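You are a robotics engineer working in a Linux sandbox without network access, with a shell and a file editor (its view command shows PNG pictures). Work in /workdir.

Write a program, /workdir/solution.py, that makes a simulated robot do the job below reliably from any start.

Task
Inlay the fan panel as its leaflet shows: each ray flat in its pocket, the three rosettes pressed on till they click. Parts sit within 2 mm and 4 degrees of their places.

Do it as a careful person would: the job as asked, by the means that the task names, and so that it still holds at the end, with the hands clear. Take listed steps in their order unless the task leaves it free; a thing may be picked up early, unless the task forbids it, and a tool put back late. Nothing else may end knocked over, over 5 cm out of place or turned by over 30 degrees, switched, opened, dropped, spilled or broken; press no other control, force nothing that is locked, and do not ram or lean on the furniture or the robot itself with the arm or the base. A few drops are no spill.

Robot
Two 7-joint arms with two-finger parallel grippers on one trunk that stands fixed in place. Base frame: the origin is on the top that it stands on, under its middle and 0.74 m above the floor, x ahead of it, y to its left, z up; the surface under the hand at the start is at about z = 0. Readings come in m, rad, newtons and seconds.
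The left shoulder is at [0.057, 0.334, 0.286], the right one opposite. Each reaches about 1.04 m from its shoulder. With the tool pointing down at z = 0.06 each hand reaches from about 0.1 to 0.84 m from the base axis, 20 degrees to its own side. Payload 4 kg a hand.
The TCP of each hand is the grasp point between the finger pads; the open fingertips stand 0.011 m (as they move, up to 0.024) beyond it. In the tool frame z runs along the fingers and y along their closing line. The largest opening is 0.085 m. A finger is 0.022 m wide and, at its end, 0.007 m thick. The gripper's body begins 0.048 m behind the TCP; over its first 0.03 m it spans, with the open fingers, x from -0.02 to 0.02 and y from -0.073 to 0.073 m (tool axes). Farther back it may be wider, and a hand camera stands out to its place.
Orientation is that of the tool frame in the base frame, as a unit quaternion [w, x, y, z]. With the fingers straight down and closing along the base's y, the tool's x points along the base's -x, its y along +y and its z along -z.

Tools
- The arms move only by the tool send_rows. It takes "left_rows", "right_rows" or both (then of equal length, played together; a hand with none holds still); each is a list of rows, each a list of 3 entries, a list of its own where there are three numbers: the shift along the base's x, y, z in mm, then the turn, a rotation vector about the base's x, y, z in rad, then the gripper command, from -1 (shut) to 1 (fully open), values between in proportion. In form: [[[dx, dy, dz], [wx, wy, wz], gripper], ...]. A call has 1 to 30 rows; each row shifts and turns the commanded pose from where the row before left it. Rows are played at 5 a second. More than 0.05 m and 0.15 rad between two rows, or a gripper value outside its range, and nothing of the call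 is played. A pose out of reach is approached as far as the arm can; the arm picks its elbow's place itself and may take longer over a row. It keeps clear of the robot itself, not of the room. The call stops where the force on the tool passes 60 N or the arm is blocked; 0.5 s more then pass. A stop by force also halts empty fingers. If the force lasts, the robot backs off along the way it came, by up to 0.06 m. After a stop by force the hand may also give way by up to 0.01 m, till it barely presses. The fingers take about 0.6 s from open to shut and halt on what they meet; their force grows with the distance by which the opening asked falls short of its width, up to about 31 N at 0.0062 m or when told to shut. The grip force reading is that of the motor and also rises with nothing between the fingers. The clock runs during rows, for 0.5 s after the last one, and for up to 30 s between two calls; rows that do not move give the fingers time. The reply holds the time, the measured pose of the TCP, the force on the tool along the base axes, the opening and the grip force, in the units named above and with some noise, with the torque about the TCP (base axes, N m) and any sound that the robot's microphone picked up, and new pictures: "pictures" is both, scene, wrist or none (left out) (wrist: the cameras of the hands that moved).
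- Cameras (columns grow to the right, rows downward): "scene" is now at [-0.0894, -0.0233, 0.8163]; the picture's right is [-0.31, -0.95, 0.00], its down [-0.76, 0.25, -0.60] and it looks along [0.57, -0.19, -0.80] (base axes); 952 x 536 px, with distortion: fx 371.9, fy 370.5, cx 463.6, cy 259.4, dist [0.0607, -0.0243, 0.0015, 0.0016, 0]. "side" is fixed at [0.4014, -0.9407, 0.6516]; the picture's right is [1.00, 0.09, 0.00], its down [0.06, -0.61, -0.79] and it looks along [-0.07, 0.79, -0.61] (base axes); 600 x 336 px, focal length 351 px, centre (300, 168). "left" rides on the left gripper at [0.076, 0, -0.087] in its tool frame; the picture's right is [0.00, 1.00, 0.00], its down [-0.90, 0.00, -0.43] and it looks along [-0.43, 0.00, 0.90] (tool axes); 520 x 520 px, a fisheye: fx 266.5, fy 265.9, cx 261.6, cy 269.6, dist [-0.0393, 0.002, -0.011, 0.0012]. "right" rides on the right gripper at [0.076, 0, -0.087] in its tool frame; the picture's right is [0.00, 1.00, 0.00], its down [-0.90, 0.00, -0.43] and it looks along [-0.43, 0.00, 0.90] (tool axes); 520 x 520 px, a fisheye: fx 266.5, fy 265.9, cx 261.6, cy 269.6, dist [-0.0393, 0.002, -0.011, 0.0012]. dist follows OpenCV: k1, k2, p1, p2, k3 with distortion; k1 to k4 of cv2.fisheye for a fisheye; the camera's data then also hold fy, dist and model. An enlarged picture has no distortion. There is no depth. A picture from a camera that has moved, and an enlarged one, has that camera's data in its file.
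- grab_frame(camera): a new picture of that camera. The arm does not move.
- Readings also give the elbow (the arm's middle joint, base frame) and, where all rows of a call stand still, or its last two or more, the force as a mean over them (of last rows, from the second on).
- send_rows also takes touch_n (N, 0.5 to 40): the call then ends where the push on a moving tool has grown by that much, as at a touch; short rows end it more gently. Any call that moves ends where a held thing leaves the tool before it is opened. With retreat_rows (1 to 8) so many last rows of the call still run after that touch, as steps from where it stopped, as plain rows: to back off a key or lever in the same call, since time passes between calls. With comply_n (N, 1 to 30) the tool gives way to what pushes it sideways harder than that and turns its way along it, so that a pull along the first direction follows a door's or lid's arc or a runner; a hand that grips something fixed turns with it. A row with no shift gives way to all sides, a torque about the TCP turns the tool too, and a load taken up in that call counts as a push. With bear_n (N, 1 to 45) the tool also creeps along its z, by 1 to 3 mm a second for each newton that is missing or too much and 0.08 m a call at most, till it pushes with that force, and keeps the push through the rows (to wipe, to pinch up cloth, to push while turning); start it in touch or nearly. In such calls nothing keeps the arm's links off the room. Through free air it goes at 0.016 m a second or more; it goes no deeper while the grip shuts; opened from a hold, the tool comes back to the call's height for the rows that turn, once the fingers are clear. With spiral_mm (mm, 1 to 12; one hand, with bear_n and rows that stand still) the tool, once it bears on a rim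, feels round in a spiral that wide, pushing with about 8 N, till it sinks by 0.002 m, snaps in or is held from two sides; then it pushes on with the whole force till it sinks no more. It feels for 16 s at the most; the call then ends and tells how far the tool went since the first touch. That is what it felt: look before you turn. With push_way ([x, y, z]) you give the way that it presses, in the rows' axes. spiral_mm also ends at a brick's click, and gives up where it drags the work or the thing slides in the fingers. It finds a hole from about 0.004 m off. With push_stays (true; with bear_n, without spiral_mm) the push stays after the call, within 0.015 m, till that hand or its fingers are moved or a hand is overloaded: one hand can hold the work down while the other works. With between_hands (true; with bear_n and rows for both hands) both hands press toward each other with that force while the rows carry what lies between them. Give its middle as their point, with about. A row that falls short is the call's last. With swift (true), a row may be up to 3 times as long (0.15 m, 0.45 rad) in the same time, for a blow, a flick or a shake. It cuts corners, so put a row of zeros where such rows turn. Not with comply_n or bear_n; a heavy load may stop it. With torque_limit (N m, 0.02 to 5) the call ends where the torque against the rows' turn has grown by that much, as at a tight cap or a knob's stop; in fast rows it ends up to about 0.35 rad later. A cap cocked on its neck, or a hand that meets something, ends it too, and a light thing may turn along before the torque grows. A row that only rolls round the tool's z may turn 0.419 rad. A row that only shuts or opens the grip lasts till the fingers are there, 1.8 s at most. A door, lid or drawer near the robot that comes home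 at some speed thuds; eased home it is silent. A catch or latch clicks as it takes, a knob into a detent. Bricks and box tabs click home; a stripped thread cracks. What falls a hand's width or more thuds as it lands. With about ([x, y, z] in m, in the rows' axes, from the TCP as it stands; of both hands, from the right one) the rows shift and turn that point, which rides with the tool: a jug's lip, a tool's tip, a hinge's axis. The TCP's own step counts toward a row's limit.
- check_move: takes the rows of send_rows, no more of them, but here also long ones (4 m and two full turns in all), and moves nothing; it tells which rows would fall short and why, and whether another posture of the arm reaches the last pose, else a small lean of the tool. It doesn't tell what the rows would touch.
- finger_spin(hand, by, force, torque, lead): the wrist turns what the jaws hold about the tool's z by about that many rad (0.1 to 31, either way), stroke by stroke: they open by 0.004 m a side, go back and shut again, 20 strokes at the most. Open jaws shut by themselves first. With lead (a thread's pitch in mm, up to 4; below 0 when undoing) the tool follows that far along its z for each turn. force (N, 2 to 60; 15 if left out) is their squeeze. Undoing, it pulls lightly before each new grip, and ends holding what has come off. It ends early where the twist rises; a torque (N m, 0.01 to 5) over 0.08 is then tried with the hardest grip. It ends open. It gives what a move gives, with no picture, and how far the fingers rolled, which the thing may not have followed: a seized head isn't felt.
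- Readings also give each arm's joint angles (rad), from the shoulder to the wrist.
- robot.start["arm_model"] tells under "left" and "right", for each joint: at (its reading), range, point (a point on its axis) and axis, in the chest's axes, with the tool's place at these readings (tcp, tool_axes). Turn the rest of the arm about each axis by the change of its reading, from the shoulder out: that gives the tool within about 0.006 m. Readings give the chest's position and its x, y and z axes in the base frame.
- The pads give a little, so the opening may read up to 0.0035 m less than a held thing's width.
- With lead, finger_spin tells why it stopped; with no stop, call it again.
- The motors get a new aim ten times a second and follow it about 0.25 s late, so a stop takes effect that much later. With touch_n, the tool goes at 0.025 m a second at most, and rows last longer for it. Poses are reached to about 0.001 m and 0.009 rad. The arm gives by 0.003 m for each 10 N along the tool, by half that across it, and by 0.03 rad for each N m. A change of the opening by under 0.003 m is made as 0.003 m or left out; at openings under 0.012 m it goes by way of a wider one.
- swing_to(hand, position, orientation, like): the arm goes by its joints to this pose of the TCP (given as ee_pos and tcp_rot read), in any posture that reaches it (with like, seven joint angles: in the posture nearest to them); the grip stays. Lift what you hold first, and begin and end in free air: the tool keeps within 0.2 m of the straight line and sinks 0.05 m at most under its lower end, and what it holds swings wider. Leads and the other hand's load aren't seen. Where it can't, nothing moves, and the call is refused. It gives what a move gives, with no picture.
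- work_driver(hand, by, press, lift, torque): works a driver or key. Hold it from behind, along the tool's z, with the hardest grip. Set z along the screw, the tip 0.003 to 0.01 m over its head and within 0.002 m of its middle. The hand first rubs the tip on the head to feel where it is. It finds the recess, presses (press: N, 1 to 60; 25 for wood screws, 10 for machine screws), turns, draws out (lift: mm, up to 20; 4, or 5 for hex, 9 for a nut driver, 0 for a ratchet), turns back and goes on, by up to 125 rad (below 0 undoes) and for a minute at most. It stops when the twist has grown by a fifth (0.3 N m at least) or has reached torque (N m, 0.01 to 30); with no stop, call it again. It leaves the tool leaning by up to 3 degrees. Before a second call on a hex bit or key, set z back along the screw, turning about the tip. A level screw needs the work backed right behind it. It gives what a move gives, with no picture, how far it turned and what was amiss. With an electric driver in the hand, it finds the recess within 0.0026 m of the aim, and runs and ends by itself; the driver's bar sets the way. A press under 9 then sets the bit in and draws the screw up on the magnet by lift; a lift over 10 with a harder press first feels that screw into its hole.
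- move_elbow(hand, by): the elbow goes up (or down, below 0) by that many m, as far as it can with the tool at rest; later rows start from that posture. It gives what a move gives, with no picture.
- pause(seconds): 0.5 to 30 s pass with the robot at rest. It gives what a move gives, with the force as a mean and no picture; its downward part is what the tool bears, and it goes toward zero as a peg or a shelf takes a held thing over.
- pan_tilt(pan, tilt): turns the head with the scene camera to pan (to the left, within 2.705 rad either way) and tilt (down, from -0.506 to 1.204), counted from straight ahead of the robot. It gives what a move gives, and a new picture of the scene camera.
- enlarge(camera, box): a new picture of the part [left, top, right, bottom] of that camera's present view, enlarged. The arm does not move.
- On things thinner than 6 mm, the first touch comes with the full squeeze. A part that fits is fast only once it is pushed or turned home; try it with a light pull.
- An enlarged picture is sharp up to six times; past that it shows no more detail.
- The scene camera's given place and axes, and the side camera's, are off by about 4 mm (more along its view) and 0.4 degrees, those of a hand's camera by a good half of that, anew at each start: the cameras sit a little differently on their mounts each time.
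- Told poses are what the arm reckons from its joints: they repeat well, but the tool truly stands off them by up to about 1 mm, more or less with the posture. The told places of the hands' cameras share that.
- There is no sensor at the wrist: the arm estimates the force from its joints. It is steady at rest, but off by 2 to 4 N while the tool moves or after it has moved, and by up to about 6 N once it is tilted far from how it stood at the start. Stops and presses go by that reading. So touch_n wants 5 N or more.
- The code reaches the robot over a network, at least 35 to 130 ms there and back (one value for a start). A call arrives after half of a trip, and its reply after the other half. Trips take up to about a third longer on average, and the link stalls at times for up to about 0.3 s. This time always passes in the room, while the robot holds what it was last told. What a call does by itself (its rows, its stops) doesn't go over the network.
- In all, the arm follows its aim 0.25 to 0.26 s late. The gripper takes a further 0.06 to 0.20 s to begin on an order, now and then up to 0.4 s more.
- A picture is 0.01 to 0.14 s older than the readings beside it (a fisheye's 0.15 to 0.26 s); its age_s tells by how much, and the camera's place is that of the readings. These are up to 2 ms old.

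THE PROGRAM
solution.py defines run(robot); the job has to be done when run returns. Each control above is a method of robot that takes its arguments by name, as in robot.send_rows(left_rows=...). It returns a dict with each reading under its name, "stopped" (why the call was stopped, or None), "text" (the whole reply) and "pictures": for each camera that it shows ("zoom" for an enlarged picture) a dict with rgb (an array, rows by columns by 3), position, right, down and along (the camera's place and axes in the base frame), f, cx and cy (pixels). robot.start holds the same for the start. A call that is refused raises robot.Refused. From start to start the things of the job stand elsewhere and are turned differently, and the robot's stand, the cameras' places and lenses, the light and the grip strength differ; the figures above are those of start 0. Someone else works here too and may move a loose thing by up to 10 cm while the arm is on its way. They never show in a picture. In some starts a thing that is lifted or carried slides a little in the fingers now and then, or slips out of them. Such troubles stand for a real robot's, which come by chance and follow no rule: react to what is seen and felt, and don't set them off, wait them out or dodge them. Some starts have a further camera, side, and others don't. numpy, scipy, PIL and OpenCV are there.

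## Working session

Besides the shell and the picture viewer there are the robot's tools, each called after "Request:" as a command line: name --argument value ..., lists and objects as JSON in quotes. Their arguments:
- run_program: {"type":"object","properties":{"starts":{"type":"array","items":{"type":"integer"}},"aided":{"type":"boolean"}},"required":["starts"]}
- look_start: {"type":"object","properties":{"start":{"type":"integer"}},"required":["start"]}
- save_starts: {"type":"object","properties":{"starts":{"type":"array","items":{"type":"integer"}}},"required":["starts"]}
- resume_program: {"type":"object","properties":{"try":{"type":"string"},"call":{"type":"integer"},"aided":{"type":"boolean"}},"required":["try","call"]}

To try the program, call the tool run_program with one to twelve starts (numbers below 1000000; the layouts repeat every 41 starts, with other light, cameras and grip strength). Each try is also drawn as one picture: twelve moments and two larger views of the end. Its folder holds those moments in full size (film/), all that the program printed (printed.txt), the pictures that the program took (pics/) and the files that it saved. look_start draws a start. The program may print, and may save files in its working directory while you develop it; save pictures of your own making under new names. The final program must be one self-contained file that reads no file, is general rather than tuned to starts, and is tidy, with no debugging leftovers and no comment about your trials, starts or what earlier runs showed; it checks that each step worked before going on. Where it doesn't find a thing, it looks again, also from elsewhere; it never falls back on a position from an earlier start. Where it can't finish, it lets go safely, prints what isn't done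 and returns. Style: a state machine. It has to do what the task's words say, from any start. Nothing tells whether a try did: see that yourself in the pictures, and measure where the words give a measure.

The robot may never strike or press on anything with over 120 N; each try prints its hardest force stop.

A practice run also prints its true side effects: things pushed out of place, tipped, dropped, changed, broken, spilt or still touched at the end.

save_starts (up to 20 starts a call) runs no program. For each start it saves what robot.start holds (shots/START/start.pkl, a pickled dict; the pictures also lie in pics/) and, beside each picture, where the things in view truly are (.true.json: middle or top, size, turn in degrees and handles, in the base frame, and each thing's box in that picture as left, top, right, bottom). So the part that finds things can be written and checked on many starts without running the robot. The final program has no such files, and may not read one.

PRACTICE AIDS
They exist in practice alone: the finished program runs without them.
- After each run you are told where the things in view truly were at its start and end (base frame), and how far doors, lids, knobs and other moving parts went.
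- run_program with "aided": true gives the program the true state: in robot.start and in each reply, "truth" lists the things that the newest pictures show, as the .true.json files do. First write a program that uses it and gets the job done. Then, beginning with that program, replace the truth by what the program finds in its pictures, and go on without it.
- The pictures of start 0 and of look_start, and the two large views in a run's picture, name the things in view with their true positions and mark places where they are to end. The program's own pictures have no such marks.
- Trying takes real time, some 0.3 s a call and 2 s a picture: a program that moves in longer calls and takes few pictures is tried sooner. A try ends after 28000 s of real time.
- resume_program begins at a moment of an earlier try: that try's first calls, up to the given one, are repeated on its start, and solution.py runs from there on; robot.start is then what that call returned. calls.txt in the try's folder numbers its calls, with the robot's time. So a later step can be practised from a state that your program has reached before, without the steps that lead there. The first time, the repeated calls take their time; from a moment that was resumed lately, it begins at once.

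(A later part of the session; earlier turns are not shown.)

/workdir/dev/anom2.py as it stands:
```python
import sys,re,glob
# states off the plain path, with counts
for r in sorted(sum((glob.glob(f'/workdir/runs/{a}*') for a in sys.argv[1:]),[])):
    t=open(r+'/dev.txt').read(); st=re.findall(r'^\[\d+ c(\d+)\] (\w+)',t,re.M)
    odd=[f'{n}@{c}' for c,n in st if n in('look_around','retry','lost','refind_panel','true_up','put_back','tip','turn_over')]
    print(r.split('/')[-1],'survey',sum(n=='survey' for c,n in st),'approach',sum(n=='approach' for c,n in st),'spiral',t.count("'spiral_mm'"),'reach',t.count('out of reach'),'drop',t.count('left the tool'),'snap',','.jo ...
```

Request:
run_program --starts '[112,113,114,115,116,117,118,119,120,121,122,124]' --aided true

```text
start 112: the program ran to its end; ended at 547 s after 355 calls; force stops 0; side effects: none; picture: runs/047_start112/film.png
truly, at the start (base frame, m): fan panel middle [0.294, -0.115, 0.021], turned -178.0 degrees; walnut ray middle [0.355, 0.19, 0.021], turned -90.0 degrees; lime ray middle [0.245, -0.383, 0.021], turned 90.0 degrees; cherry ray middle [0.235, 0.19, 0.021], turned -90.0 degrees; lime ray middle [0.415, 0.19, 0.021], turned 90.0 degrees; walnut ray middle [0.385, -0.383, 0.021], turned 90.0 degrees; lime ray middle [0.513, -0.411, 0.02], turned -58.0 degrees; cherry ray middle [0.315, -0.383, 0.021], turned -90.0 degrees; lime ray middle [0.295, 0.19, 0.021], turned 90.0 degrees; walnut ray middle [0.475, 0.19, 0.021], turned -90.0 degrees; large rosette middle [0.325, -0.522, 0.02], turned -18.0 degrees; small rosette middle [0.332, 0.294, 0.02], turned -119.0 degrees; small rosette middle [0.412, 0.317, 0.02], turned 170.0 degrees; fan panel leaflet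 middle [0.626, -0.108, 0.133], turned -88.0 degrees; ray board middle [0.355, 0.235, 0.005], turned -90.0 degrees; rosette board middle [0.355, -0.435, 0.005], turned -90.0 degrees
truly, at the end (base frame, m): fan panel middle [0.294, -0.116, 0.021], turned -178.0 degrees; walnut ray middle [0.295, -0.154, 0.032], turned -88.0 degrees; lime ray middle [0.207, -0.108, 0.032], turned -148.0 degrees; cherry ray middle [0.358, -0.128, 0.032], turned -48.0 degrees; lime ray middle [0.261, -0.15, 0.032], turned -107.0 degrees; walnut ray middle [0.194, -0.076, 0.032], turned -168.0 degrees; lime ray middle [0.329, -0.147, 0.032], turned -68.0 degrees; cherry ray middle [0.23, -0.134, 0.032], turned -128.0 degrees; lime ray middle [0.38, -0.101, 0.032], turned -28.0 degrees; walnut ray middle [0.39, -0.068, 0.032], turned -7.0 degrees; large rosette middle [0.291, -0.055, 0.043], turned -28.0 degrees; small rosette middle [0.448, -0.021, 0.039], turned -132.0 degrees; small rosette middle [0.132, -0.034, 0.039], turned 137.0 degrees; orange t-shirt middle [0.291, 0.477, 0.043], its own corners (two of the hem, then the upper outer ends) [[0.3, 0.383, 0.004], [0.274, 0.487, 0.002], [0.419, 0.397, 0.011], [0.225, 0.412, 0.001]], the middle of its top edge [0.324, 0.587, 0.004], 12% lying open; rosette board middle [0.355, -0.435, 0.005], turned -90.0 degrees; duster middle [0.557, 0.442, 0.018], its own corners [[0.616, 0.499, 0.003], [0.659, 0.422, 0.007], [0.42, 0.39, 0.001], [0.588, 0.515, 0.009]], 31% lying open
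The fan panel is inlaid.

start 113: the program ran to its end; ended at 593 s after 376 calls; force stops 0; side effects: none; picture: runs/047_start113/film.png
truly, at the start (base frame, m): fan panel middle [0.348, -0.092, 0.021], turned -93.0 degrees; walnut ray middle [0.355, 0.19, 0.021], turned -90.0 degrees; lime ray middle [0.245, -0.383, 0.021], turned 90.0 degrees; cherry ray middle [0.235, 0.19, 0.021], turned -90.0 degrees; lime ray middle [0.415, 0.19, 0.021], turned 90.0 degrees; walnut ray middle [0.385, -0.383, 0.021], turned 90.0 degrees; lime ray middle [0.505, -0.456, 0.021], turned 104.0 degrees; cherry ray middle [0.315, -0.383, 0.021], turned -90.0 degrees; lime ray middle [0.295, 0.19, 0.021], turned 90.0 degrees; walnut ray middle [0.519, 0.192, 0.021], turned 171.0 degrees; large rosette middle [0.291, -0.527, 0.02], turned -123.0 degrees; small rosette middle [0.255, 0.31, 0.02], turned -90.0 degrees; small rosette middle [0.433, 0.32, 0.02], turned 4.0 degrees; fan panel leaflet middle [0.625, -0.08, 0.133], turned -91.0 degrees; ray board middle [0.355, 0.235, 0.005], turned -90.0 degrees; rosette board middle [0.355, -0.435, 0.005], turned -90.0 degrees
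truly, at the end (base frame, m): fan panel middle [0.348, -0.092, 0.021], turned -93.0 degrees; walnut ray middle [0.298, -0.187, 0.032], turned -83.0 degrees; lime ray middle [0.382, -0.06, 0.032], turned 17.0 degrees; cherry ray middle [0.367, -0.029, 0.032], turned 37.0 degrees; lime ray middle [0.342, -0.005, 0.032], turned 57.0 degrees; walnut ray middle [0.386, -0.094, 0.032], turned -4.0 degrees; lime ray middle [0.331, -0.177, 0.032], turned -63.0 degrees; cherry ray middle [0.359, -0.157, 0.032], turned -43.0 degrees; lime ray middle [0.295, 0.19, 0.021], turned 90.0 degrees; walnut ray middle [0.31, 0.009, 0.032], turned 77.0 degrees; large rosette middle [0.291, -0.527, 0.02], turned -123.0 degrees; small rosette middle [0.255, 0.31, 0.02], turned -90.0 degrees; small rosette middle [0.433, 0.32, 0.02], turned 4.0 degrees; orange t-shirt middle [0.291, 0.477, 0.043], its own corners (two of the hem, then the upper outer ends) [[0.3, 0.383, 0.004], [0.274, 0.487, 0.002], [0.419, 0.397, 0.011], [0.225, 0.412, 0.001]], the middle of its top edge [0.324, 0.587, 0.004], 12% lying open; rosette board middle [0.355, -0.435, 0.005], turned -90.0 degrees; duster middle [0.557, 0.442, 0.018], its own corners [[0.616, 0.499, 0.003], [0.659, 0.422, 0.007], [0.42, 0.39, 0.001], [0.587, 0.515, 0.009]], 31% lying open
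Stopping: no part for the lime ray in pocket 4 is in sight and in reach
Not done: lime ray in pocket 4, large rosette, right small rosette, left small rosette

start 114: the program ran to its end; ended at 769 s after 492 calls; force stops 0; side effects: none; picture: runs/047_start114/film.png
truly, at the start (base frame, m): fan panel middle [0.299, -0.098, 0.021], turned -86.0 degrees; walnut ray middle [0.351, 0.191, 0.021], turned -88.0 degrees; lime ray middle [0.211, -0.367, 0.021], turned 53.0 degrees; cherry ray middle [0.231, 0.187, 0.021], turned -88.0 degrees; lime ray middle [0.411, 0.192, 0.021], turned 92.0 degrees; walnut ray middle [0.388, -0.451, 0.021], turned 84.0 degrees; lime ray middle [0.545, -0.4, 0.017], turned 14.0 degrees; cherry ray middle [0.315, -0.383, 0.021], turned -90.0 degrees; lime ray middle [0.291, 0.188, 0.021], turned 92.0 degrees; walnut ray middle [0.525, 0.244, 0.018], turned -166.0 degrees; large rosette middle [0.243, -0.564, 0.019], turned -100.0 degrees; small rosette middle [0.251, 0.294, 0.02], turned -59.0 degrees; small rosette middle [0.337, 0.31, 0.02], turned -88.0 degrees; fan panel leaflet middle [0.634, -0.098, 0.133], turned -90.0 degrees; ray board middle [0.35, 0.235, 0.005], turned -88.0 degrees; duster middle [0.557, 0.442, 0.018], its own corners [[0.616, 0.499, 0.003], [0.659, 0.422, 0.007], [0.42, 0.39, 0.001], [0.588, 0.515, 0.009]], 31% lying open
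truly, at the end (base frame, m): fan panel middle [0.3, -0.098, 0.021], turned -86.0 degrees; walnut ray middle [0.338, -0.096, 0.032], turned 3.0 degrees; lime ray middle [0.334, -0.13, 0.032], turned -16.0 degrees; cherry ray middle [0.311, -0.033, 0.032], turned 44.0 degrees; lime ray middle [0.33, -0.062, 0.032], turned 24.0 degrees; walnut ray middle [0.261, -0.199, 0.032], turned -76.0 degrees; lime ray middle [0.294, -0.185, 0.032], turned -56.0 degrees; cherry ray middle [0.319, -0.161, 0.032], turned -36.0 degrees; lime ray middle [0.283, -0.013, 0.032], turned 64.0 degrees; walnut ray middle [0.25, -0.002, 0.032], turned 84.0 degrees; large rosette middle [0.238, -0.102, 0.043], turned -86.0 degrees; small rosette middle [0.221, -0.261, 0.039], turned -41.0 degrees; small rosette middle [0.202, 0.054, 0.039], turned -86.0 degrees; orange t-shirt middle [0.291, 0.477, 0.043], its own corners (two of the hem, then the upper outer ends) [[0.3, 0.383, 0.004], [0.274, 0.487, 0.002], [0.419, 0.397, 0.011], [0.225, 0.412, 0.001]], the middle of its top edge [0.324, 0.587, 0.004], 12% lying open; rosette board middle [0.355, -0.435, 0.005], turned -90.0 degrees; duster middle [0.557, 0.442, 0.018], its own corners [[0.616, 0.499, 0.003], [0.659, 0.422, 0.007], [0.42, 0.39, 0.001], [0.588, 0.515, 0.009]], 31% lying open
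The fan panel is inlaid.

start 115: the program ran to its end; ended at 513 s after 346 calls; force stops 0; side effects: none; picture: runs/047_start115/film.png
truly, at the start (base frame, m): fan panel middle [0.371, -0.102, 0.021], turned -83.0 degrees; walnut ray middle [0.355, 0.19, 0.021], turned -90.0 degrees; lime ray middle [0.245, -0.383, 0.021], turned 90.0 degrees; cherry ray middle [0.235, 0.19, 0.021], turned -90.0 degrees; lime ray middle [0.415, 0.19, 0.021], turned 90.0 degrees; walnut ray middle [0.385, -0.383, 0.021], turned 90.0 degrees; lime ray middle [0.516, -0.433, 0.019], turned -85.0 degrees; cherry ray middle [0.315, -0.383, 0.021], turned -90.0 degrees; lime ray middle [0.295, 0.19, 0.021], turned 90.0 degrees; walnut ray middle [0.475, 0.19, 0.021], turned -90.0 degrees; large rosette middle [0.198, -0.522, 0.02], turned -65.0 degrees; small rosette middle [0.236, 0.304, 0.02], turned -80.0 degrees; small rosette middle [0.324, 0.316, 0.02], turned 113.0 degrees; ray board middle [0.355, 0.235, 0.005], turned -90.0 degrees; fan panel leaflet middle [0.62, -0.1, 0.133], turned -90.0 degrees; duster middle [0.557, 0.442, 0.018], its own corners [[0.616, 0.499, 0.003], [0.659, 0.422, 0.007], [0.42, 0.39, 0.001], [0.587, 0.515, 0.009]], 31% lying open
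truly, at the end (base frame, m): fan panel middle [0.371, -0.102, 0.021], turned -83.0 degrees; walnut ray middle [0.409, -0.098, 0.032], turned 7.0 degrees; lime ray middle [0.407, -0.132, 0.032], turned -13.0 degrees; cherry ray middle [0.378, -0.036, 0.032], turned 47.0 degrees; lime ray middle [0.399, -0.064, 0.032], turned 26.0 degrees; walnut ray middle [0.316, -0.01, 0.032], turned 87.0 degrees; lime ray middle [0.37, -0.189, 0.032], turned -53.0 degrees; cherry ray middle [0.393, -0.164, 0.032], turned -33.0 degrees; lime ray middle [0.35, -0.018, 0.032], turned 67.0 degrees; walnut ray middle [0.339, -0.205, 0.032], turned -73.0 degrees; large rosette middle [0.31, -0.109, 0.043], turned -53.0 degrees; small rosette middle [0.302, -0.269, 0.039], turned -173.0 degrees; small rosette middle [0.265, 0.045, 0.039], turned 142.0 degrees; orange t-shirt middle [0.291, 0.477, 0.043], its own corners (two of the hem, then the upper outer ends) [[0.3, 0.383, 0.004], [0.274, 0.487, 0.002], [0.419, 0.397, 0.011], [0.225, 0.412, 0.001]], the middle of its top edge [0.324, 0.587, 0.004], 12% lying open; rosette board middle [0.355, -0.435, 0.005], turned -90.0 degrees; duster middle [0.557, 0.442, 0.018], its own corners [[0.616, 0.499, 0.003], [0.659, 0.422, 0.007], [0.42, 0.39, 0.001], [0.587, 0.515, 0.009]], 31% lying open
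The fan panel is inlaid.

start 116: the program ran to its end; ended at 577 s after 377 calls; force stops 0; side effects: none; picture: runs/047_start116/film.png
truly, at the start (base frame, m): fan panel middle [0.271, -0.043, 0.021], turned -90.0 degrees; walnut ray middle [0.305, 0.24, 0.021], turned -90.0 degrees; lime ray middle [0.195, -0.333, 0.021], turned 90.0 degrees; cherry ray middle [0.185, 0.24, 0.021], turned -90.0 degrees; lime ray middle [0.365, 0.24, 0.021], turned 90.0 degrees; walnut ray middle [0.359, -0.46, 0.021], turned -155.0 degrees; lime ray middle [0.447, -0.356, 0.021], turned 15.0 degrees; cherry ray middle [0.294, -0.334, 0.021], turned -171.0 degrees; lime ray middle [0.245, 0.24, 0.021], turned 90.0 degrees; walnut ray middle [0.425, 0.24, 0.021], turned -90.0 degrees; large rosette middle [0.193, -0.503, 0.02], turned -14.0 degrees; small rosette middle [0.213, 0.342, 0.02], turned 169.0 degrees; small rosette middle [0.316, 0.356, 0.02], turned -152.0 degrees; fan panel leaflet middle [0.577, -0.035, 0.133], turned -91.0 degrees; ray board middle [0.305, 0.285, 0.005], turned -90.0 degrees; duster middle [0.507, 0.492, 0.018], its own corners [[0.566, 0.549, 0.003], [0.609, 0.472, 0.007], [0.37, 0.44, 0.001], [0.538, 0.565, 0.009]], 31% lying open
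truly, at the end (base frame, m): fan panel middle [0.271, -0.043, 0.021], turned -90.0 degrees; walnut ray middle [0.31, -0.043, 0.032], turned 0.0 degrees; lime ray middle [0.304, -0.077, 0.032], turned -20.0 degrees; cherry ray middle [0.287, -0.107, 0.032], turned -40.0 degrees; lime ray middle [0.304, -0.009, 0.032], turned 20.0 degrees; walnut ray middle [0.228, -0.142, 0.032], turned -80.0 degrees; lime ray middle [0.261, -0.13, 0.032], turned -60.0 degrees; cherry ray middle [0.286, 0.02, 0.032], turned 40.0 degrees; lime ray middle [0.259, 0.043, 0.032], turned 60.0 degrees; walnut ray middle [0.227, 0.055, 0.032], turned 80.0 degrees; large rosette middle [0.21, -0.044, 0.043], turned 0.0 degrees; small rosette middle [0.184, -0.202, 0.039], turned -180.0 degrees; small rosette middle [0.182, 0.114, 0.039], turned -135.0 degrees; orange t-shirt middle [0.241, 0.527, 0.043], its own corners (two of the hem, then the upper outer ends) [[0.25, 0.433, 0.004], [0.224, 0.537, 0.002], [0.369, 0.447, 0.011], [0.175, 0.462, 0.001]], the middle of its top edge [0.274, 0.637, 0.004], 12% lying open; duster middle [0.507, 0.492, 0.018], its own corners [[0.566, 0.549, 0.003], [0.609, 0.472, 0.007], [0.37, 0.44, 0.001], [0.538, 0.565, 0.009]], 31% lying open; rosette board middle [0.305, -0.385, 0.005], turned -90.0 degrees
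The fan panel is inlaid.

start 117: the program ran to its end; ended at 533 s after 362 calls; force stops 0; side effects: none; picture: runs/047_start117/film.png
truly, at the start (base frame, m): fan panel middle [0.356, -0.046, 0.021], turned -91.0 degrees; walnut ray middle [0.35, 0.238, 0.021], turned -89.0 degrees; lime ray middle [0.245, -0.333, 0.021], turned 90.0 degrees; cherry ray middle [0.23, 0.236, 0.021], turned -89.0 degrees; lime ray middle [0.41, 0.239, 0.021], turned 91.0 degrees; walnut ray middle [0.385, -0.333, 0.021], turned 90.0 degrees; lime ray middle [0.517, -0.403, 0.021], turned 152.0 degrees; cherry ray middle [0.315, -0.333, 0.021], turned -90.0 degrees; lime ray middle [0.29, 0.236, 0.021], turned 91.0 degrees; walnut ray middle [0.482, 0.279, 0.021], turned 90.0 degrees; large rosette middle [0.364, -0.497, 0.02], turned 173.0 degrees; small rosette middle [0.247, 0.356, 0.02], turned -89.0 degrees; small rosette middle [0.337, 0.358, 0.02], turned -89.0 degrees; fan panel leaflet middle [0.629, 0.005, 0.133], turned -91.0 degrees; ray board middle [0.349, 0.283, 0.005], turned -89.0 degrees; duster middle [0.557, 0.492, 0.018], its own corners [[0.616, 0.549, 0.003], [0.659, 0.472, 0.007], [0.42, 0.44, 0.001], [0.587, 0.565, 0.009]], 31% lying open
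truly, at the end (base frame, m): fan panel middle [0.356, -0.046, 0.021], turned -91.0 degrees; walnut ray middle [0.395, -0.047, 0.032], turned -1.0 degrees; lime ray middle [0.389, -0.013, 0.032], turned 19.0 degrees; cherry ray middle [0.37, -0.111, 0.032], turned -41.0 degrees; lime ray middle [0.347, 0.041, 0.032], turned 59.0 degrees; walnut ray middle [0.31, -0.144, 0.032], turned -81.0 degrees; lime ray middle [0.343, -0.132, 0.032], turned -61.0 degrees; cherry ray middle [0.373, 0.018, 0.032], turned 39.0 degrees; lime ray middle [0.388, -0.081, 0.032], turned -21.0 degrees; walnut ray middle [0.315, 0.053, 0.032], turned 79.0 degrees; large rosette middle [0.295, -0.045, 0.043], turned 179.0 degrees; small rosette middle [0.265, -0.202, 0.039], turned -46.0 degrees; small rosette middle [0.271, 0.113, 0.039], turned -91.0 degrees; orange t-shirt middle [0.291, 0.527, 0.043], its own corners (two of the hem, then the upper outer ends) [[0.3, 0.433, 0.004], [0.274, 0.537, 0.002], [0.419, 0.447, 0.011], [0.225, 0.462, 0.001]], the middle of its top edge [0.324, 0.637, 0.004], 12% lying open; duster middle [0.557, 0.492, 0.018], its own corners [[0.616, 0.549, 0.003], [0.659, 0.472, 0.007], [0.42, 0.44, 0.001], [0.587, 0.565, 0.009]], 31% lying open; rosette board middle [0.355, -0.385, 0.005], turned -90.0 degrees
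The fan panel is inlaid.

start 118: the program ran to its end; ended at 534 s after 374 calls; force stops 0; side effects: none; picture: runs/047_start118/film.png
truly, at the start (base frame, m): fan panel middle [0.321, -0.049, 0.021], turned -89.0 degrees; walnut ray middle [0.355, 0.24, 0.021], turned -90.0 degrees; lime ray middle [0.245, -0.333, 0.021], turned 90.0 degrees; cherry ray middle [0.235, 0.24, 0.021], turned -90.0 degrees; lime ray middle [0.415, 0.24, 0.021], turned 90.0 degrees; walnut ray middle [0.385, -0.333, 0.021], turned 90.0 degrees; lime ray middle [0.502, -0.33, 0.021], turned 150.0 degrees; cherry ray middle [0.315, -0.333, 0.021], turned -90.0 degrees; lime ray middle [0.295, 0.24, 0.021], turned 90.0 degrees; walnut ray middle [0.481, 0.211, 0.021], turned 94.0 degrees; large rosette middle [0.29, -0.498, 0.02], turned 179.0 degrees; small rosette middle [0.413, 0.357, 0.02], turned 53.0 degrees; small rosette middle [0.301, 0.343, 0.02], turned -115.0 degrees; fan panel leaflet middle [0.622, -0.048, 0.133], turned -90.0 degrees; ray board middle [0.355, 0.285, 0.005], turned -90.0 degrees; duster middle [0.557, 0.492, 0.018], its own corners [[0.616, 0.549, 0.003], [0.659, 0.472, 0.007], [0.42, 0.44, 0.001], [0.587, 0.565, 0.009]], 31% lying open
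truly, at the end (base frame, m): fan panel middle [0.321, -0.049, 0.021], turned -89.0 degrees; walnut ray middle [0.36, -0.048, 0.032], turned 1.0 degrees; lime ray middle [0.354, -0.082, 0.032], turned -19.0 degrees; cherry ray middle [0.335, 0.015, 0.032], turned 41.0 degrees; lime ray middle [0.308, 0.038, 0.032], turned 61.0 degrees; walnut ray middle [0.28, -0.148, 0.032], turned -79.0 degrees; lime ray middle [0.312, -0.136, 0.032], turned -59.0 degrees; cherry ray middle [0.338, -0.113, 0.032], turned -39.0 degrees; lime ray middle [0.353, -0.014, 0.032], turned 21.0 degrees; walnut ray middle [0.276, 0.048, 0.032], turned 81.0 degrees; large rosette middle [0.26, -0.05, 0.043], turned -179.0 degrees; small rosette middle [0.23, 0.107, 0.039], turned 46.0 degrees; small rosette middle [0.237, -0.209, 0.039], turned -89.0 degrees; orange t-shirt middle [0.291, 0.527, 0.043], its own corners (two of the hem, then the upper outer ends) [[0.3, 0.433, 0.004], [0.274, 0.537, 0.002], [0.419, 0.447, 0.011], [0.225, 0.462, 0.001]], the middle of its top edge [0.324, 0.637, 0.004], 12% lying open; duster middle [0.557, 0.492, 0.018], its own corners [[0.616, 0.549, 0.003], [0.659, 0.472, 0.007], [0.42, 0.44, 0.001], [0.587, 0.565, 0.009]], 31% lying open; rosette board middle [0.355, -0.385, 0.005], turned -90.0 degrees
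The fan panel is inlaid.

start 119: the program ran to its end; ended at 590 s after 396 calls; force stops 0; side effects: none; picture: runs/047_start119/film.png
truly, at the start (base frame, m): fan panel middle [0.323, -0.042, 0.021], turned -87.0 degrees; walnut ray middle [0.355, 0.24, 0.021], turned -90.0 degrees; lime ray middle [0.241, -0.323, 0.021], turned 90.0 degrees; cherry ray middle [0.235, 0.24, 0.021], turned -90.0 degrees; lime ray middle [0.415, 0.24, 0.021], turned 90.0 degrees; walnut ray middle [0.381, -0.322, 0.021], turned 90.0 degrees; lime ray middle [0.495, -0.414, 0.021], turned 135.0 degrees; cherry ray middle [0.311, -0.322, 0.021], turned -90.0 degrees; lime ray middle [0.295, 0.24, 0.021], turned 90.0 degrees; walnut ray middle [0.487, 0.294, 0.021], turned 82.0 degrees; large rosette middle [0.354, -0.476, 0.02], turned 68.0 degrees; small rosette middle [0.286, 0.369, 0.02], turned 73.0 degrees; small rosette middle [0.373, 0.343, 0.02], turned 12.0 degrees; fan panel leaflet middle [0.62, -0.05, 0.133], turned -90.0 degrees; ray board middle [0.355, 0.285, 0.005], turned -90.0 degrees; duster middle [0.557, 0.492, 0.018], its own corners [[0.616, 0.549, 0.003], [0.659, 0.472, 0.007], [0.42, 0.44, 0.001], [0.587, 0.565, 0.009]], 31% lying open
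truly, at the end (base frame, m): fan panel middle [0.323, -0.042, 0.021], turned -87.0 degrees; walnut ray middle [0.361, -0.04, 0.032], turned 3.0 degrees; lime ray middle [0.357, -0.075, 0.032], turned -17.0 degrees; cherry ray middle [0.334, 0.022, 0.032], turned 43.0 degrees; lime ray middle [0.307, 0.044, 0.032], turned 63.0 degrees; walnut ray middle [0.284, -0.143, 0.032], turned -77.0 degrees; lime ray middle [0.316, -0.129, 0.032], turned -57.0 degrees; cherry ray middle [0.341, -0.105, 0.032], turned -37.0 degrees; lime ray middle [0.354, -0.006, 0.032], turned 23.0 degrees; walnut ray middle [0.274, 0.053, 0.032], turned 83.0 degrees; large rosette middle [0.262, -0.046, 0.043], turned 64.0 degrees; small rosette middle [0.243, -0.205, 0.039], turned 93.0 degrees; small rosette middle [0.226, 0.111, 0.039], turned 3.0 degrees; orange t-shirt middle [0.291, 0.527, 0.043], its own corners (two of the hem, then the upper outer ends) [[0.3, 0.433, 0.004], [0.274, 0.537, 0.002], [0.419, 0.447, 0.011], [0.225, 0.462, 0.001]], the middle of its top edge [0.324, 0.637, 0.004], 12% lying open; duster middle [0.557, 0.492, 0.018], its own corners [[0.616, 0.549, 0.003], [0.659, 0.472, 0.007], [0.42, 0.44, 0.001], [0.587, 0.565, 0.009]], 31% lying open; rosette board middle [0.351, -0.374, 0.005], turned -90.0 degrees
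The fan panel is inlaid.

start 120: the program ran to its end; ended at 559 s after 362 calls; force stops 0; side effects: none; picture: runs/047_start120/film.png
truly, at the start (base frame, m): fan panel middle [0.255, 0.058, 0.021], turned -88.0 degrees; walnut ray middle [0.305, 0.34, 0.021], turned -90.0 degrees; lime ray middle [0.195, -0.233, 0.021], turned 90.0 degrees; cherry ray middle [0.185, 0.34, 0.021], turned -90.0 degrees; lime ray middle [0.365, 0.34, 0.021], turned 90.0 degrees; walnut ray middle [0.335, -0.233, 0.021], turned 90.0 degrees; lime ray middle [0.466, -0.31, 0.02], turned 61.0 degrees; cherry ray middle [0.265, -0.233, 0.021], turned -90.0 degrees; lime ray middle [0.245, 0.34, 0.021], turned 90.0 degrees; walnut ray middle [0.425, 0.34, 0.021], turned -90.0 degrees; large rosette middle [0.223, -0.372, 0.02], turned 70.0 degrees; small rosette middle [0.205, 0.46, 0.02], turned -90.0 degrees; small rosette middle [0.295, 0.445, 0.02], turned -10.0 degrees; fan panel leaflet middle [0.573, 0.119, 0.133], turned -90.0 degrees; duster middle [0.507, 0.592, 0.018], its own corners [[0.566, 0.649, 0.003], [0.608, 0.572, 0.007], [0.37, 0.54, 0.001], [0.537, 0.665, 0.009]], 31% lying open; orange t-shirt middle [0.241, 0.627, 0.043], its own corners (two of the hem, then the upper outer ends) [[0.25, 0.533, 0.004], [0.224, 0.637, 0.002], [0.369, 0.547, 0.011], [0.175, 0.562, 0.001]], the middle of its top edge [0.274, 0.737, 0.004], 12% lying open
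truly, at the end (base frame, m): fan panel middle [0.255, 0.059, 0.021], turned -88.0 degrees; walnut ray middle [0.215, -0.041, 0.032], turned -78.0 degrees; lime ray middle [0.24, 0.144, 0.032], turned 62.0 degrees; cherry ray middle [0.272, -0.005, 0.032], turned -38.0 degrees; lime ray middle [0.288, 0.026, 0.032], turned -18.0 degrees; walnut ray middle [0.207, 0.155, 0.032], turned 82.0 degrees; lime ray middle [0.247, -0.028, 0.032], turned -58.0 degrees; cherry ray middle [0.267, 0.123, 0.032], turned 42.0 degrees; lime ray middle [0.286, 0.094, 0.032], turned 22.0 degrees; walnut ray middle [0.293, 0.06, 0.032], turned 2.0 degrees; large rosette middle [0.193, 0.056, 0.043], turned 62.0 degrees; small rosette middle [0.161, 0.213, 0.039], turned -178.0 degrees; small rosette middle [0.172, -0.102, 0.039], turned 2.0 degrees; duster middle [0.507, 0.592, 0.018], its own corners [[0.566, 0.649, 0.003], [0.608, 0.572, 0.007], [0.37, 0.54, 0.001], [0.537, 0.665, 0.009]], 31% lying open; orange t-shirt middle [0.241, 0.627, 0.043], its own corners (two of the hem, then the upper outer ends) [[0.25, 0.533, 0.004], [0.224, 0.637, 0.002], [0.369, 0.547, 0.011], [0.175, 0.562, 0.001]], the middle of its top edge [0.274, 0.737, 0.004], 12% lying open; ray board middle [0.305, 0.385, 0.005], turned -90.0 degrees
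The fan panel is inlaid.

start 121: the program ran to its end; ended at 549 s after 368 calls; force stops 0; side effects: none; picture: runs/047_start121/film.png
truly, at the start (base frame, m): fan panel middle [0.31, 0.013, 0.021], turned -92.0 degrees; walnut ray middle [0.355, 0.29, 0.021], turned -90.0 degrees; lime ray middle [0.245, -0.283, 0.021], turned 90.0 degrees; cherry ray middle [0.235, 0.29, 0.021], turned -90.0 degrees; lime ray middle [0.415, 0.29, 0.021], turned 90.0 degrees; walnut ray middle [0.385, -0.283, 0.021], turned 90.0 degrees; lime ray middle [0.499, -0.345, 0.021], turned 134.0 degrees; cherry ray middle [0.315, -0.283, 0.021], turned -90.0 degrees; lime ray middle [0.295, 0.29, 0.021], turned 90.0 degrees; walnut ray middle [0.485, 0.319, 0.021], turned 84.0 degrees; large rosette middle [0.304, -0.441, 0.02], turned -41.0 degrees; small rosette middle [0.255, 0.41, 0.02], turned -90.0 degrees; small rosette middle [0.412, 0.406, 0.02], turned -125.0 degrees; ray board middle [0.355, 0.335, 0.005], turned -90.0 degrees; fan panel leaflet middle [0.629, 0.014, 0.133], turned -90.0 degrees; duster middle [0.557, 0.542, 0.018], its own corners [[0.616, 0.599, 0.003], [0.658, 0.522, 0.007], [0.42, 0.49, 0.001], [0.587, 0.615, 0.009]], 31% lying open
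truly, at the end (base frame, m): fan panel middle [0.31, 0.013, 0.021], turned -92.0 degrees; walnut ray middle [0.349, 0.012, 0.032], turned -2.0 degrees; lime ray middle [0.344, 0.046, 0.032], turned 18.0 degrees; cherry ray middle [0.323, -0.052, 0.032], turned -42.0 degrees; lime ray middle [0.302, 0.099, 0.032], turned 58.0 degrees; walnut ray middle [0.264, -0.084, 0.032], turned -81.0 degrees; lime ray middle [0.297, -0.073, 0.032], turned -62.0 degrees; cherry ray middle [0.328, 0.076, 0.032], turned 38.0 degrees; lime ray middle [0.342, -0.023, 0.032], turned -22.0 degrees; walnut ray middle [0.27, 0.112, 0.032], turned 78.0 degrees; large rosette middle [0.249, 0.014, 0.043], turned -31.0 degrees; small rosette middle [0.227, 0.173, 0.039], turned -137.0 degrees; small rosette middle [0.218, -0.143, 0.039], turned -137.0 degrees; orange t-shirt middle [0.291, 0.577, 0.043], its own corners (two of the hem, then the upper outer ends) [[0.3, 0.483, 0.004], [0.274, 0.587, 0.002], [0.419, 0.497, 0.011], [0.225, 0.512, 0.001]], the middle of its top edge [0.324, 0.687, 0.004], 12% lying open; duster middle [0.557, 0.542, 0.018], its own corners [[0.616, 0.599, 0.003], [0.658, 0.522, 0.007], [0.42, 0.49, 0.001], [0.587, 0.615, 0.009]], 31% lying open; ray board middle [0.355, 0.335, 0.005], turned -90.0 degrees
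The fan panel is inlaid.

start 122: the program ran to its end; ended at 521 s after 352 calls; force stops 0; side effects: none; picture: runs/047_start122/film.png
truly, at the start (base frame, m): fan panel middle [0.351, -0.152, 0.021], turned -91.0 degrees; walnut ray middle [0.355, 0.14, 0.021], turned -90.0 degrees; lime ray middle [0.21, -0.417, 0.021], turned -18.0 degrees; cherry ray middle [0.19, 0.098, 0.021], turned -12.0 degrees; lime ray middle [0.415, 0.14, 0.021], turned 90.0 degrees; walnut ray middle [0.526, -0.457, 0.016], turned -95.0 degrees; lime ray middle [0.439, -0.42, 0.021], turned 90.0 degrees; cherry ray middle [0.358, -0.493, 0.021], turned 71.0 degrees; lime ray middle [0.295, 0.14, 0.021], turned 90.0 degrees; walnut ray middle [0.457, 0.263, 0.021], turned 6.0 degrees; large rosette middle [0.223, -0.593, 0.02], turned 74.0 degrees; small rosette middle [0.255, 0.26, 0.02], turned -90.0 degrees; small rosette middle [0.319, 0.253, 0.02], turned 101.0 degrees; fan panel leaflet middle [0.62, -0.15, 0.133], turned -90.0 degrees; ray board middle [0.355, 0.185, 0.005], turned -90.0 degrees; rosette board middle [0.355, -0.485, 0.005], turned -90.0 degrees
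truly, at the end (base frame, m): fan panel middle [0.351, -0.152, 0.021], turned -91.0 degrees; walnut ray middle [0.306, -0.249, 0.032], turned -81.0 degrees; lime ray middle [0.384, -0.186, 0.032], turned -21.0 degrees; cherry ray middle [0.366, -0.216, 0.032], turned -41.0 degrees; lime ray middle [0.385, -0.118, 0.032], turned 19.0 degrees; walnut ray middle [0.39, -0.152, 0.032], turned -1.0 degrees; lime ray middle [0.339, -0.238, 0.032], turned -61.0 degrees; cherry ray middle [0.368, -0.087, 0.032], turned 39.0 degrees; lime ray middle [0.342, -0.065, 0.032], turned 59.0 degrees; walnut ray middle [0.309, -0.053, 0.032], turned 79.0 degrees; large rosette middle [0.29, -0.151, 0.043], turned 89.0 degrees; small rosette middle [0.261, -0.308, 0.039], turned -91.0 degrees; small rosette middle [0.266, 0.008, 0.039], turned 89.0 degrees; rosette board middle [0.355, -0.485, 0.005], turned -90.0 degrees; orange t-shirt middle [0.291, 0.427, 0.043], its own corners (two of the hem, then the upper outer ends) [[0.3, 0.333, 0.004], [0.274, 0.437, 0.002], [0.419, 0.347, 0.011], [0.225, 0.362, 0.001]], the middle of its top edge [0.324, 0.537, 0.004], 12% lying open; duster middle [0.557, 0.392, 0.018], its own corners [[0.616, 0.449, 0.003], [0.659, 0.372, 0.007], [0.42, 0.34, 0.001], [0.587, 0.465, 0.009]], 31% lying open
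The fan panel is inlaid.

start 124: the program ran to its end; ended at 536 s after 354 calls; force stops 0; side effects: none; picture: runs/047_start124/film.png
truly, at the start (base frame, m): fan panel middle [0.29, -0.149, 0.021], turned -84.0 degrees; walnut ray middle [0.305, 0.14, 0.021], turned -90.0 degrees; lime ray middle [0.195, -0.433, 0.021], turned 90.0 degrees; cherry ray middle [0.185, 0.14, 0.021], turned -90.0 degrees; lime ray middle [0.365, 0.14, 0.021], turned 90.0 degrees; walnut ray middle [0.48, -0.519, 0.015], turned 91.0 degrees; lime ray middle [0.394, -0.482, 0.021], turned 85.0 degrees; cherry ray middle [0.265, -0.433, 0.021], turned -90.0 degrees; lime ray middle [0.245, 0.14, 0.021], turned 90.0 degrees; walnut ray middle [0.425, 0.14, 0.021], turned -90.0 degrees; large rosette middle [0.27, -0.609, 0.02], turned -94.0 degrees; small rosette middle [0.223, 0.25, 0.02], turned 134.0 degrees; small rosette middle [0.295, 0.26, 0.02], turned -90.0 degrees; fan panel leaflet middle [0.574, -0.156, 0.133], turned -89.0 degrees; ray board middle [0.305, 0.185, 0.005], turned -90.0 degrees; rosette board middle [0.305, -0.485, 0.005], turned -90.0 degrees
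truly, at the end (base frame, m): fan panel middle [0.29, -0.149, 0.021], turned -84.0 degrees; walnut ray middle [0.329, -0.145, 0.032], turned 6.0 degrees; lime ray middle [0.288, -0.236, 0.032], turned -54.0 degrees; cherry ray middle [0.312, -0.211, 0.032], turned -34.0 degrees; lime ray middle [0.32, -0.112, 0.032], turned 26.0 degrees; walnut ray middle [0.237, -0.055, 0.032], turned 86.0 degrees; lime ray middle [0.326, -0.179, 0.032], turned -14.0 degrees; cherry ray middle [0.299, -0.083, 0.032], turned 46.0 degrees; lime ray middle [0.271, -0.065, 0.032], turned 66.0 degrees; walnut ray middle [0.257, -0.251, 0.032], turned -74.0 degrees; large rosette middle [0.23, -0.155, 0.043], turned -84.0 degrees; small rosette middle [0.218, -0.315, 0.039], turned -174.0 degrees; small rosette middle [0.187, -0.001, 0.039], turned -84.0 degrees; rosette board middle [0.305, -0.485, 0.005], turned -90.0 degrees; orange t-shirt middle [0.241, 0.427, 0.043], its own corners (two of the hem, then the upper outer ends) [[0.25, 0.333, 0.004], [0.224, 0.437, 0.002], [0.369, 0.347, 0.011], [0.175, 0.362, 0.001]], the middle of its top edge [0.274, 0.537, 0.004], 12% lying open; duster middle [0.507, 0.392, 0.018], its own corners [[0.566, 0.449, 0.003], [0.609, 0.372, 0.007], [0.37, 0.34, 0.001], [0.537, 0.465, 0.009]], 31% lying open
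truly, parts that move: door lever turns from 0 (shut) to 40 (open) degrees: -0 at the start, -0 to -0 on the way, -0 at the end
The fan panel is inlaid.
```

```bash
cd /workdir; python3 dev/anom2.py 047
```

```text
047_start112 survey 1 approach 14 spiral 0 reach 0 drop 1 snap 22,26,22 look_around@182 lost@325 look_around@325
047_start113 survey 8 approach 9 spiral 0 reach 0 drop 1 snap  lost@261 look_around@261 Stopping: no part for the lime ray in pocket 4 is in sight and in reach Not done: lime ray in pocket 4, large rosette, right small rosette, left small rosette
047_start114 survey 8 approach 12 spiral 0 reach 0 drop 0 snap 22,22,18
047_start115 survey 1 approach 12 spiral 0 reach 0 drop 0 snap 26,22,18
047_start116 survey 1 approach 14 spiral 0 reach 0 drop 1 snap 26,18,18 look_around@34 lost@193 look_around@193
047_start117 survey 2 approach 12 spiral 0 reach 0 drop 0 snap 26,22,18
047_start118 survey 1 approach 12 spiral 1 reach 0 drop 0 snap 26,22,26 retry@204 true_up@302
047_start119 survey 3 approach 13 spiral 0 reach 0 drop 0 snap 26,22,18 look_around@62
047_start120 survey 1 approach 12 spiral 0 reach 0 drop 0 snap 26,22,18 retry@94 retry@344
047_start121 survey 1 approach 14 spiral 0 reach 0 drop 0 snap 26,22,14 look_around@178
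047_start122 survey 1 approach 14 spiral 0 reach 0 drop 0 snap 26,22,14 look_around@193
047_start124 survey 1 approach 13 spiral 0 reach 0 drop 0 snap 26,22,18 look_around@89
```

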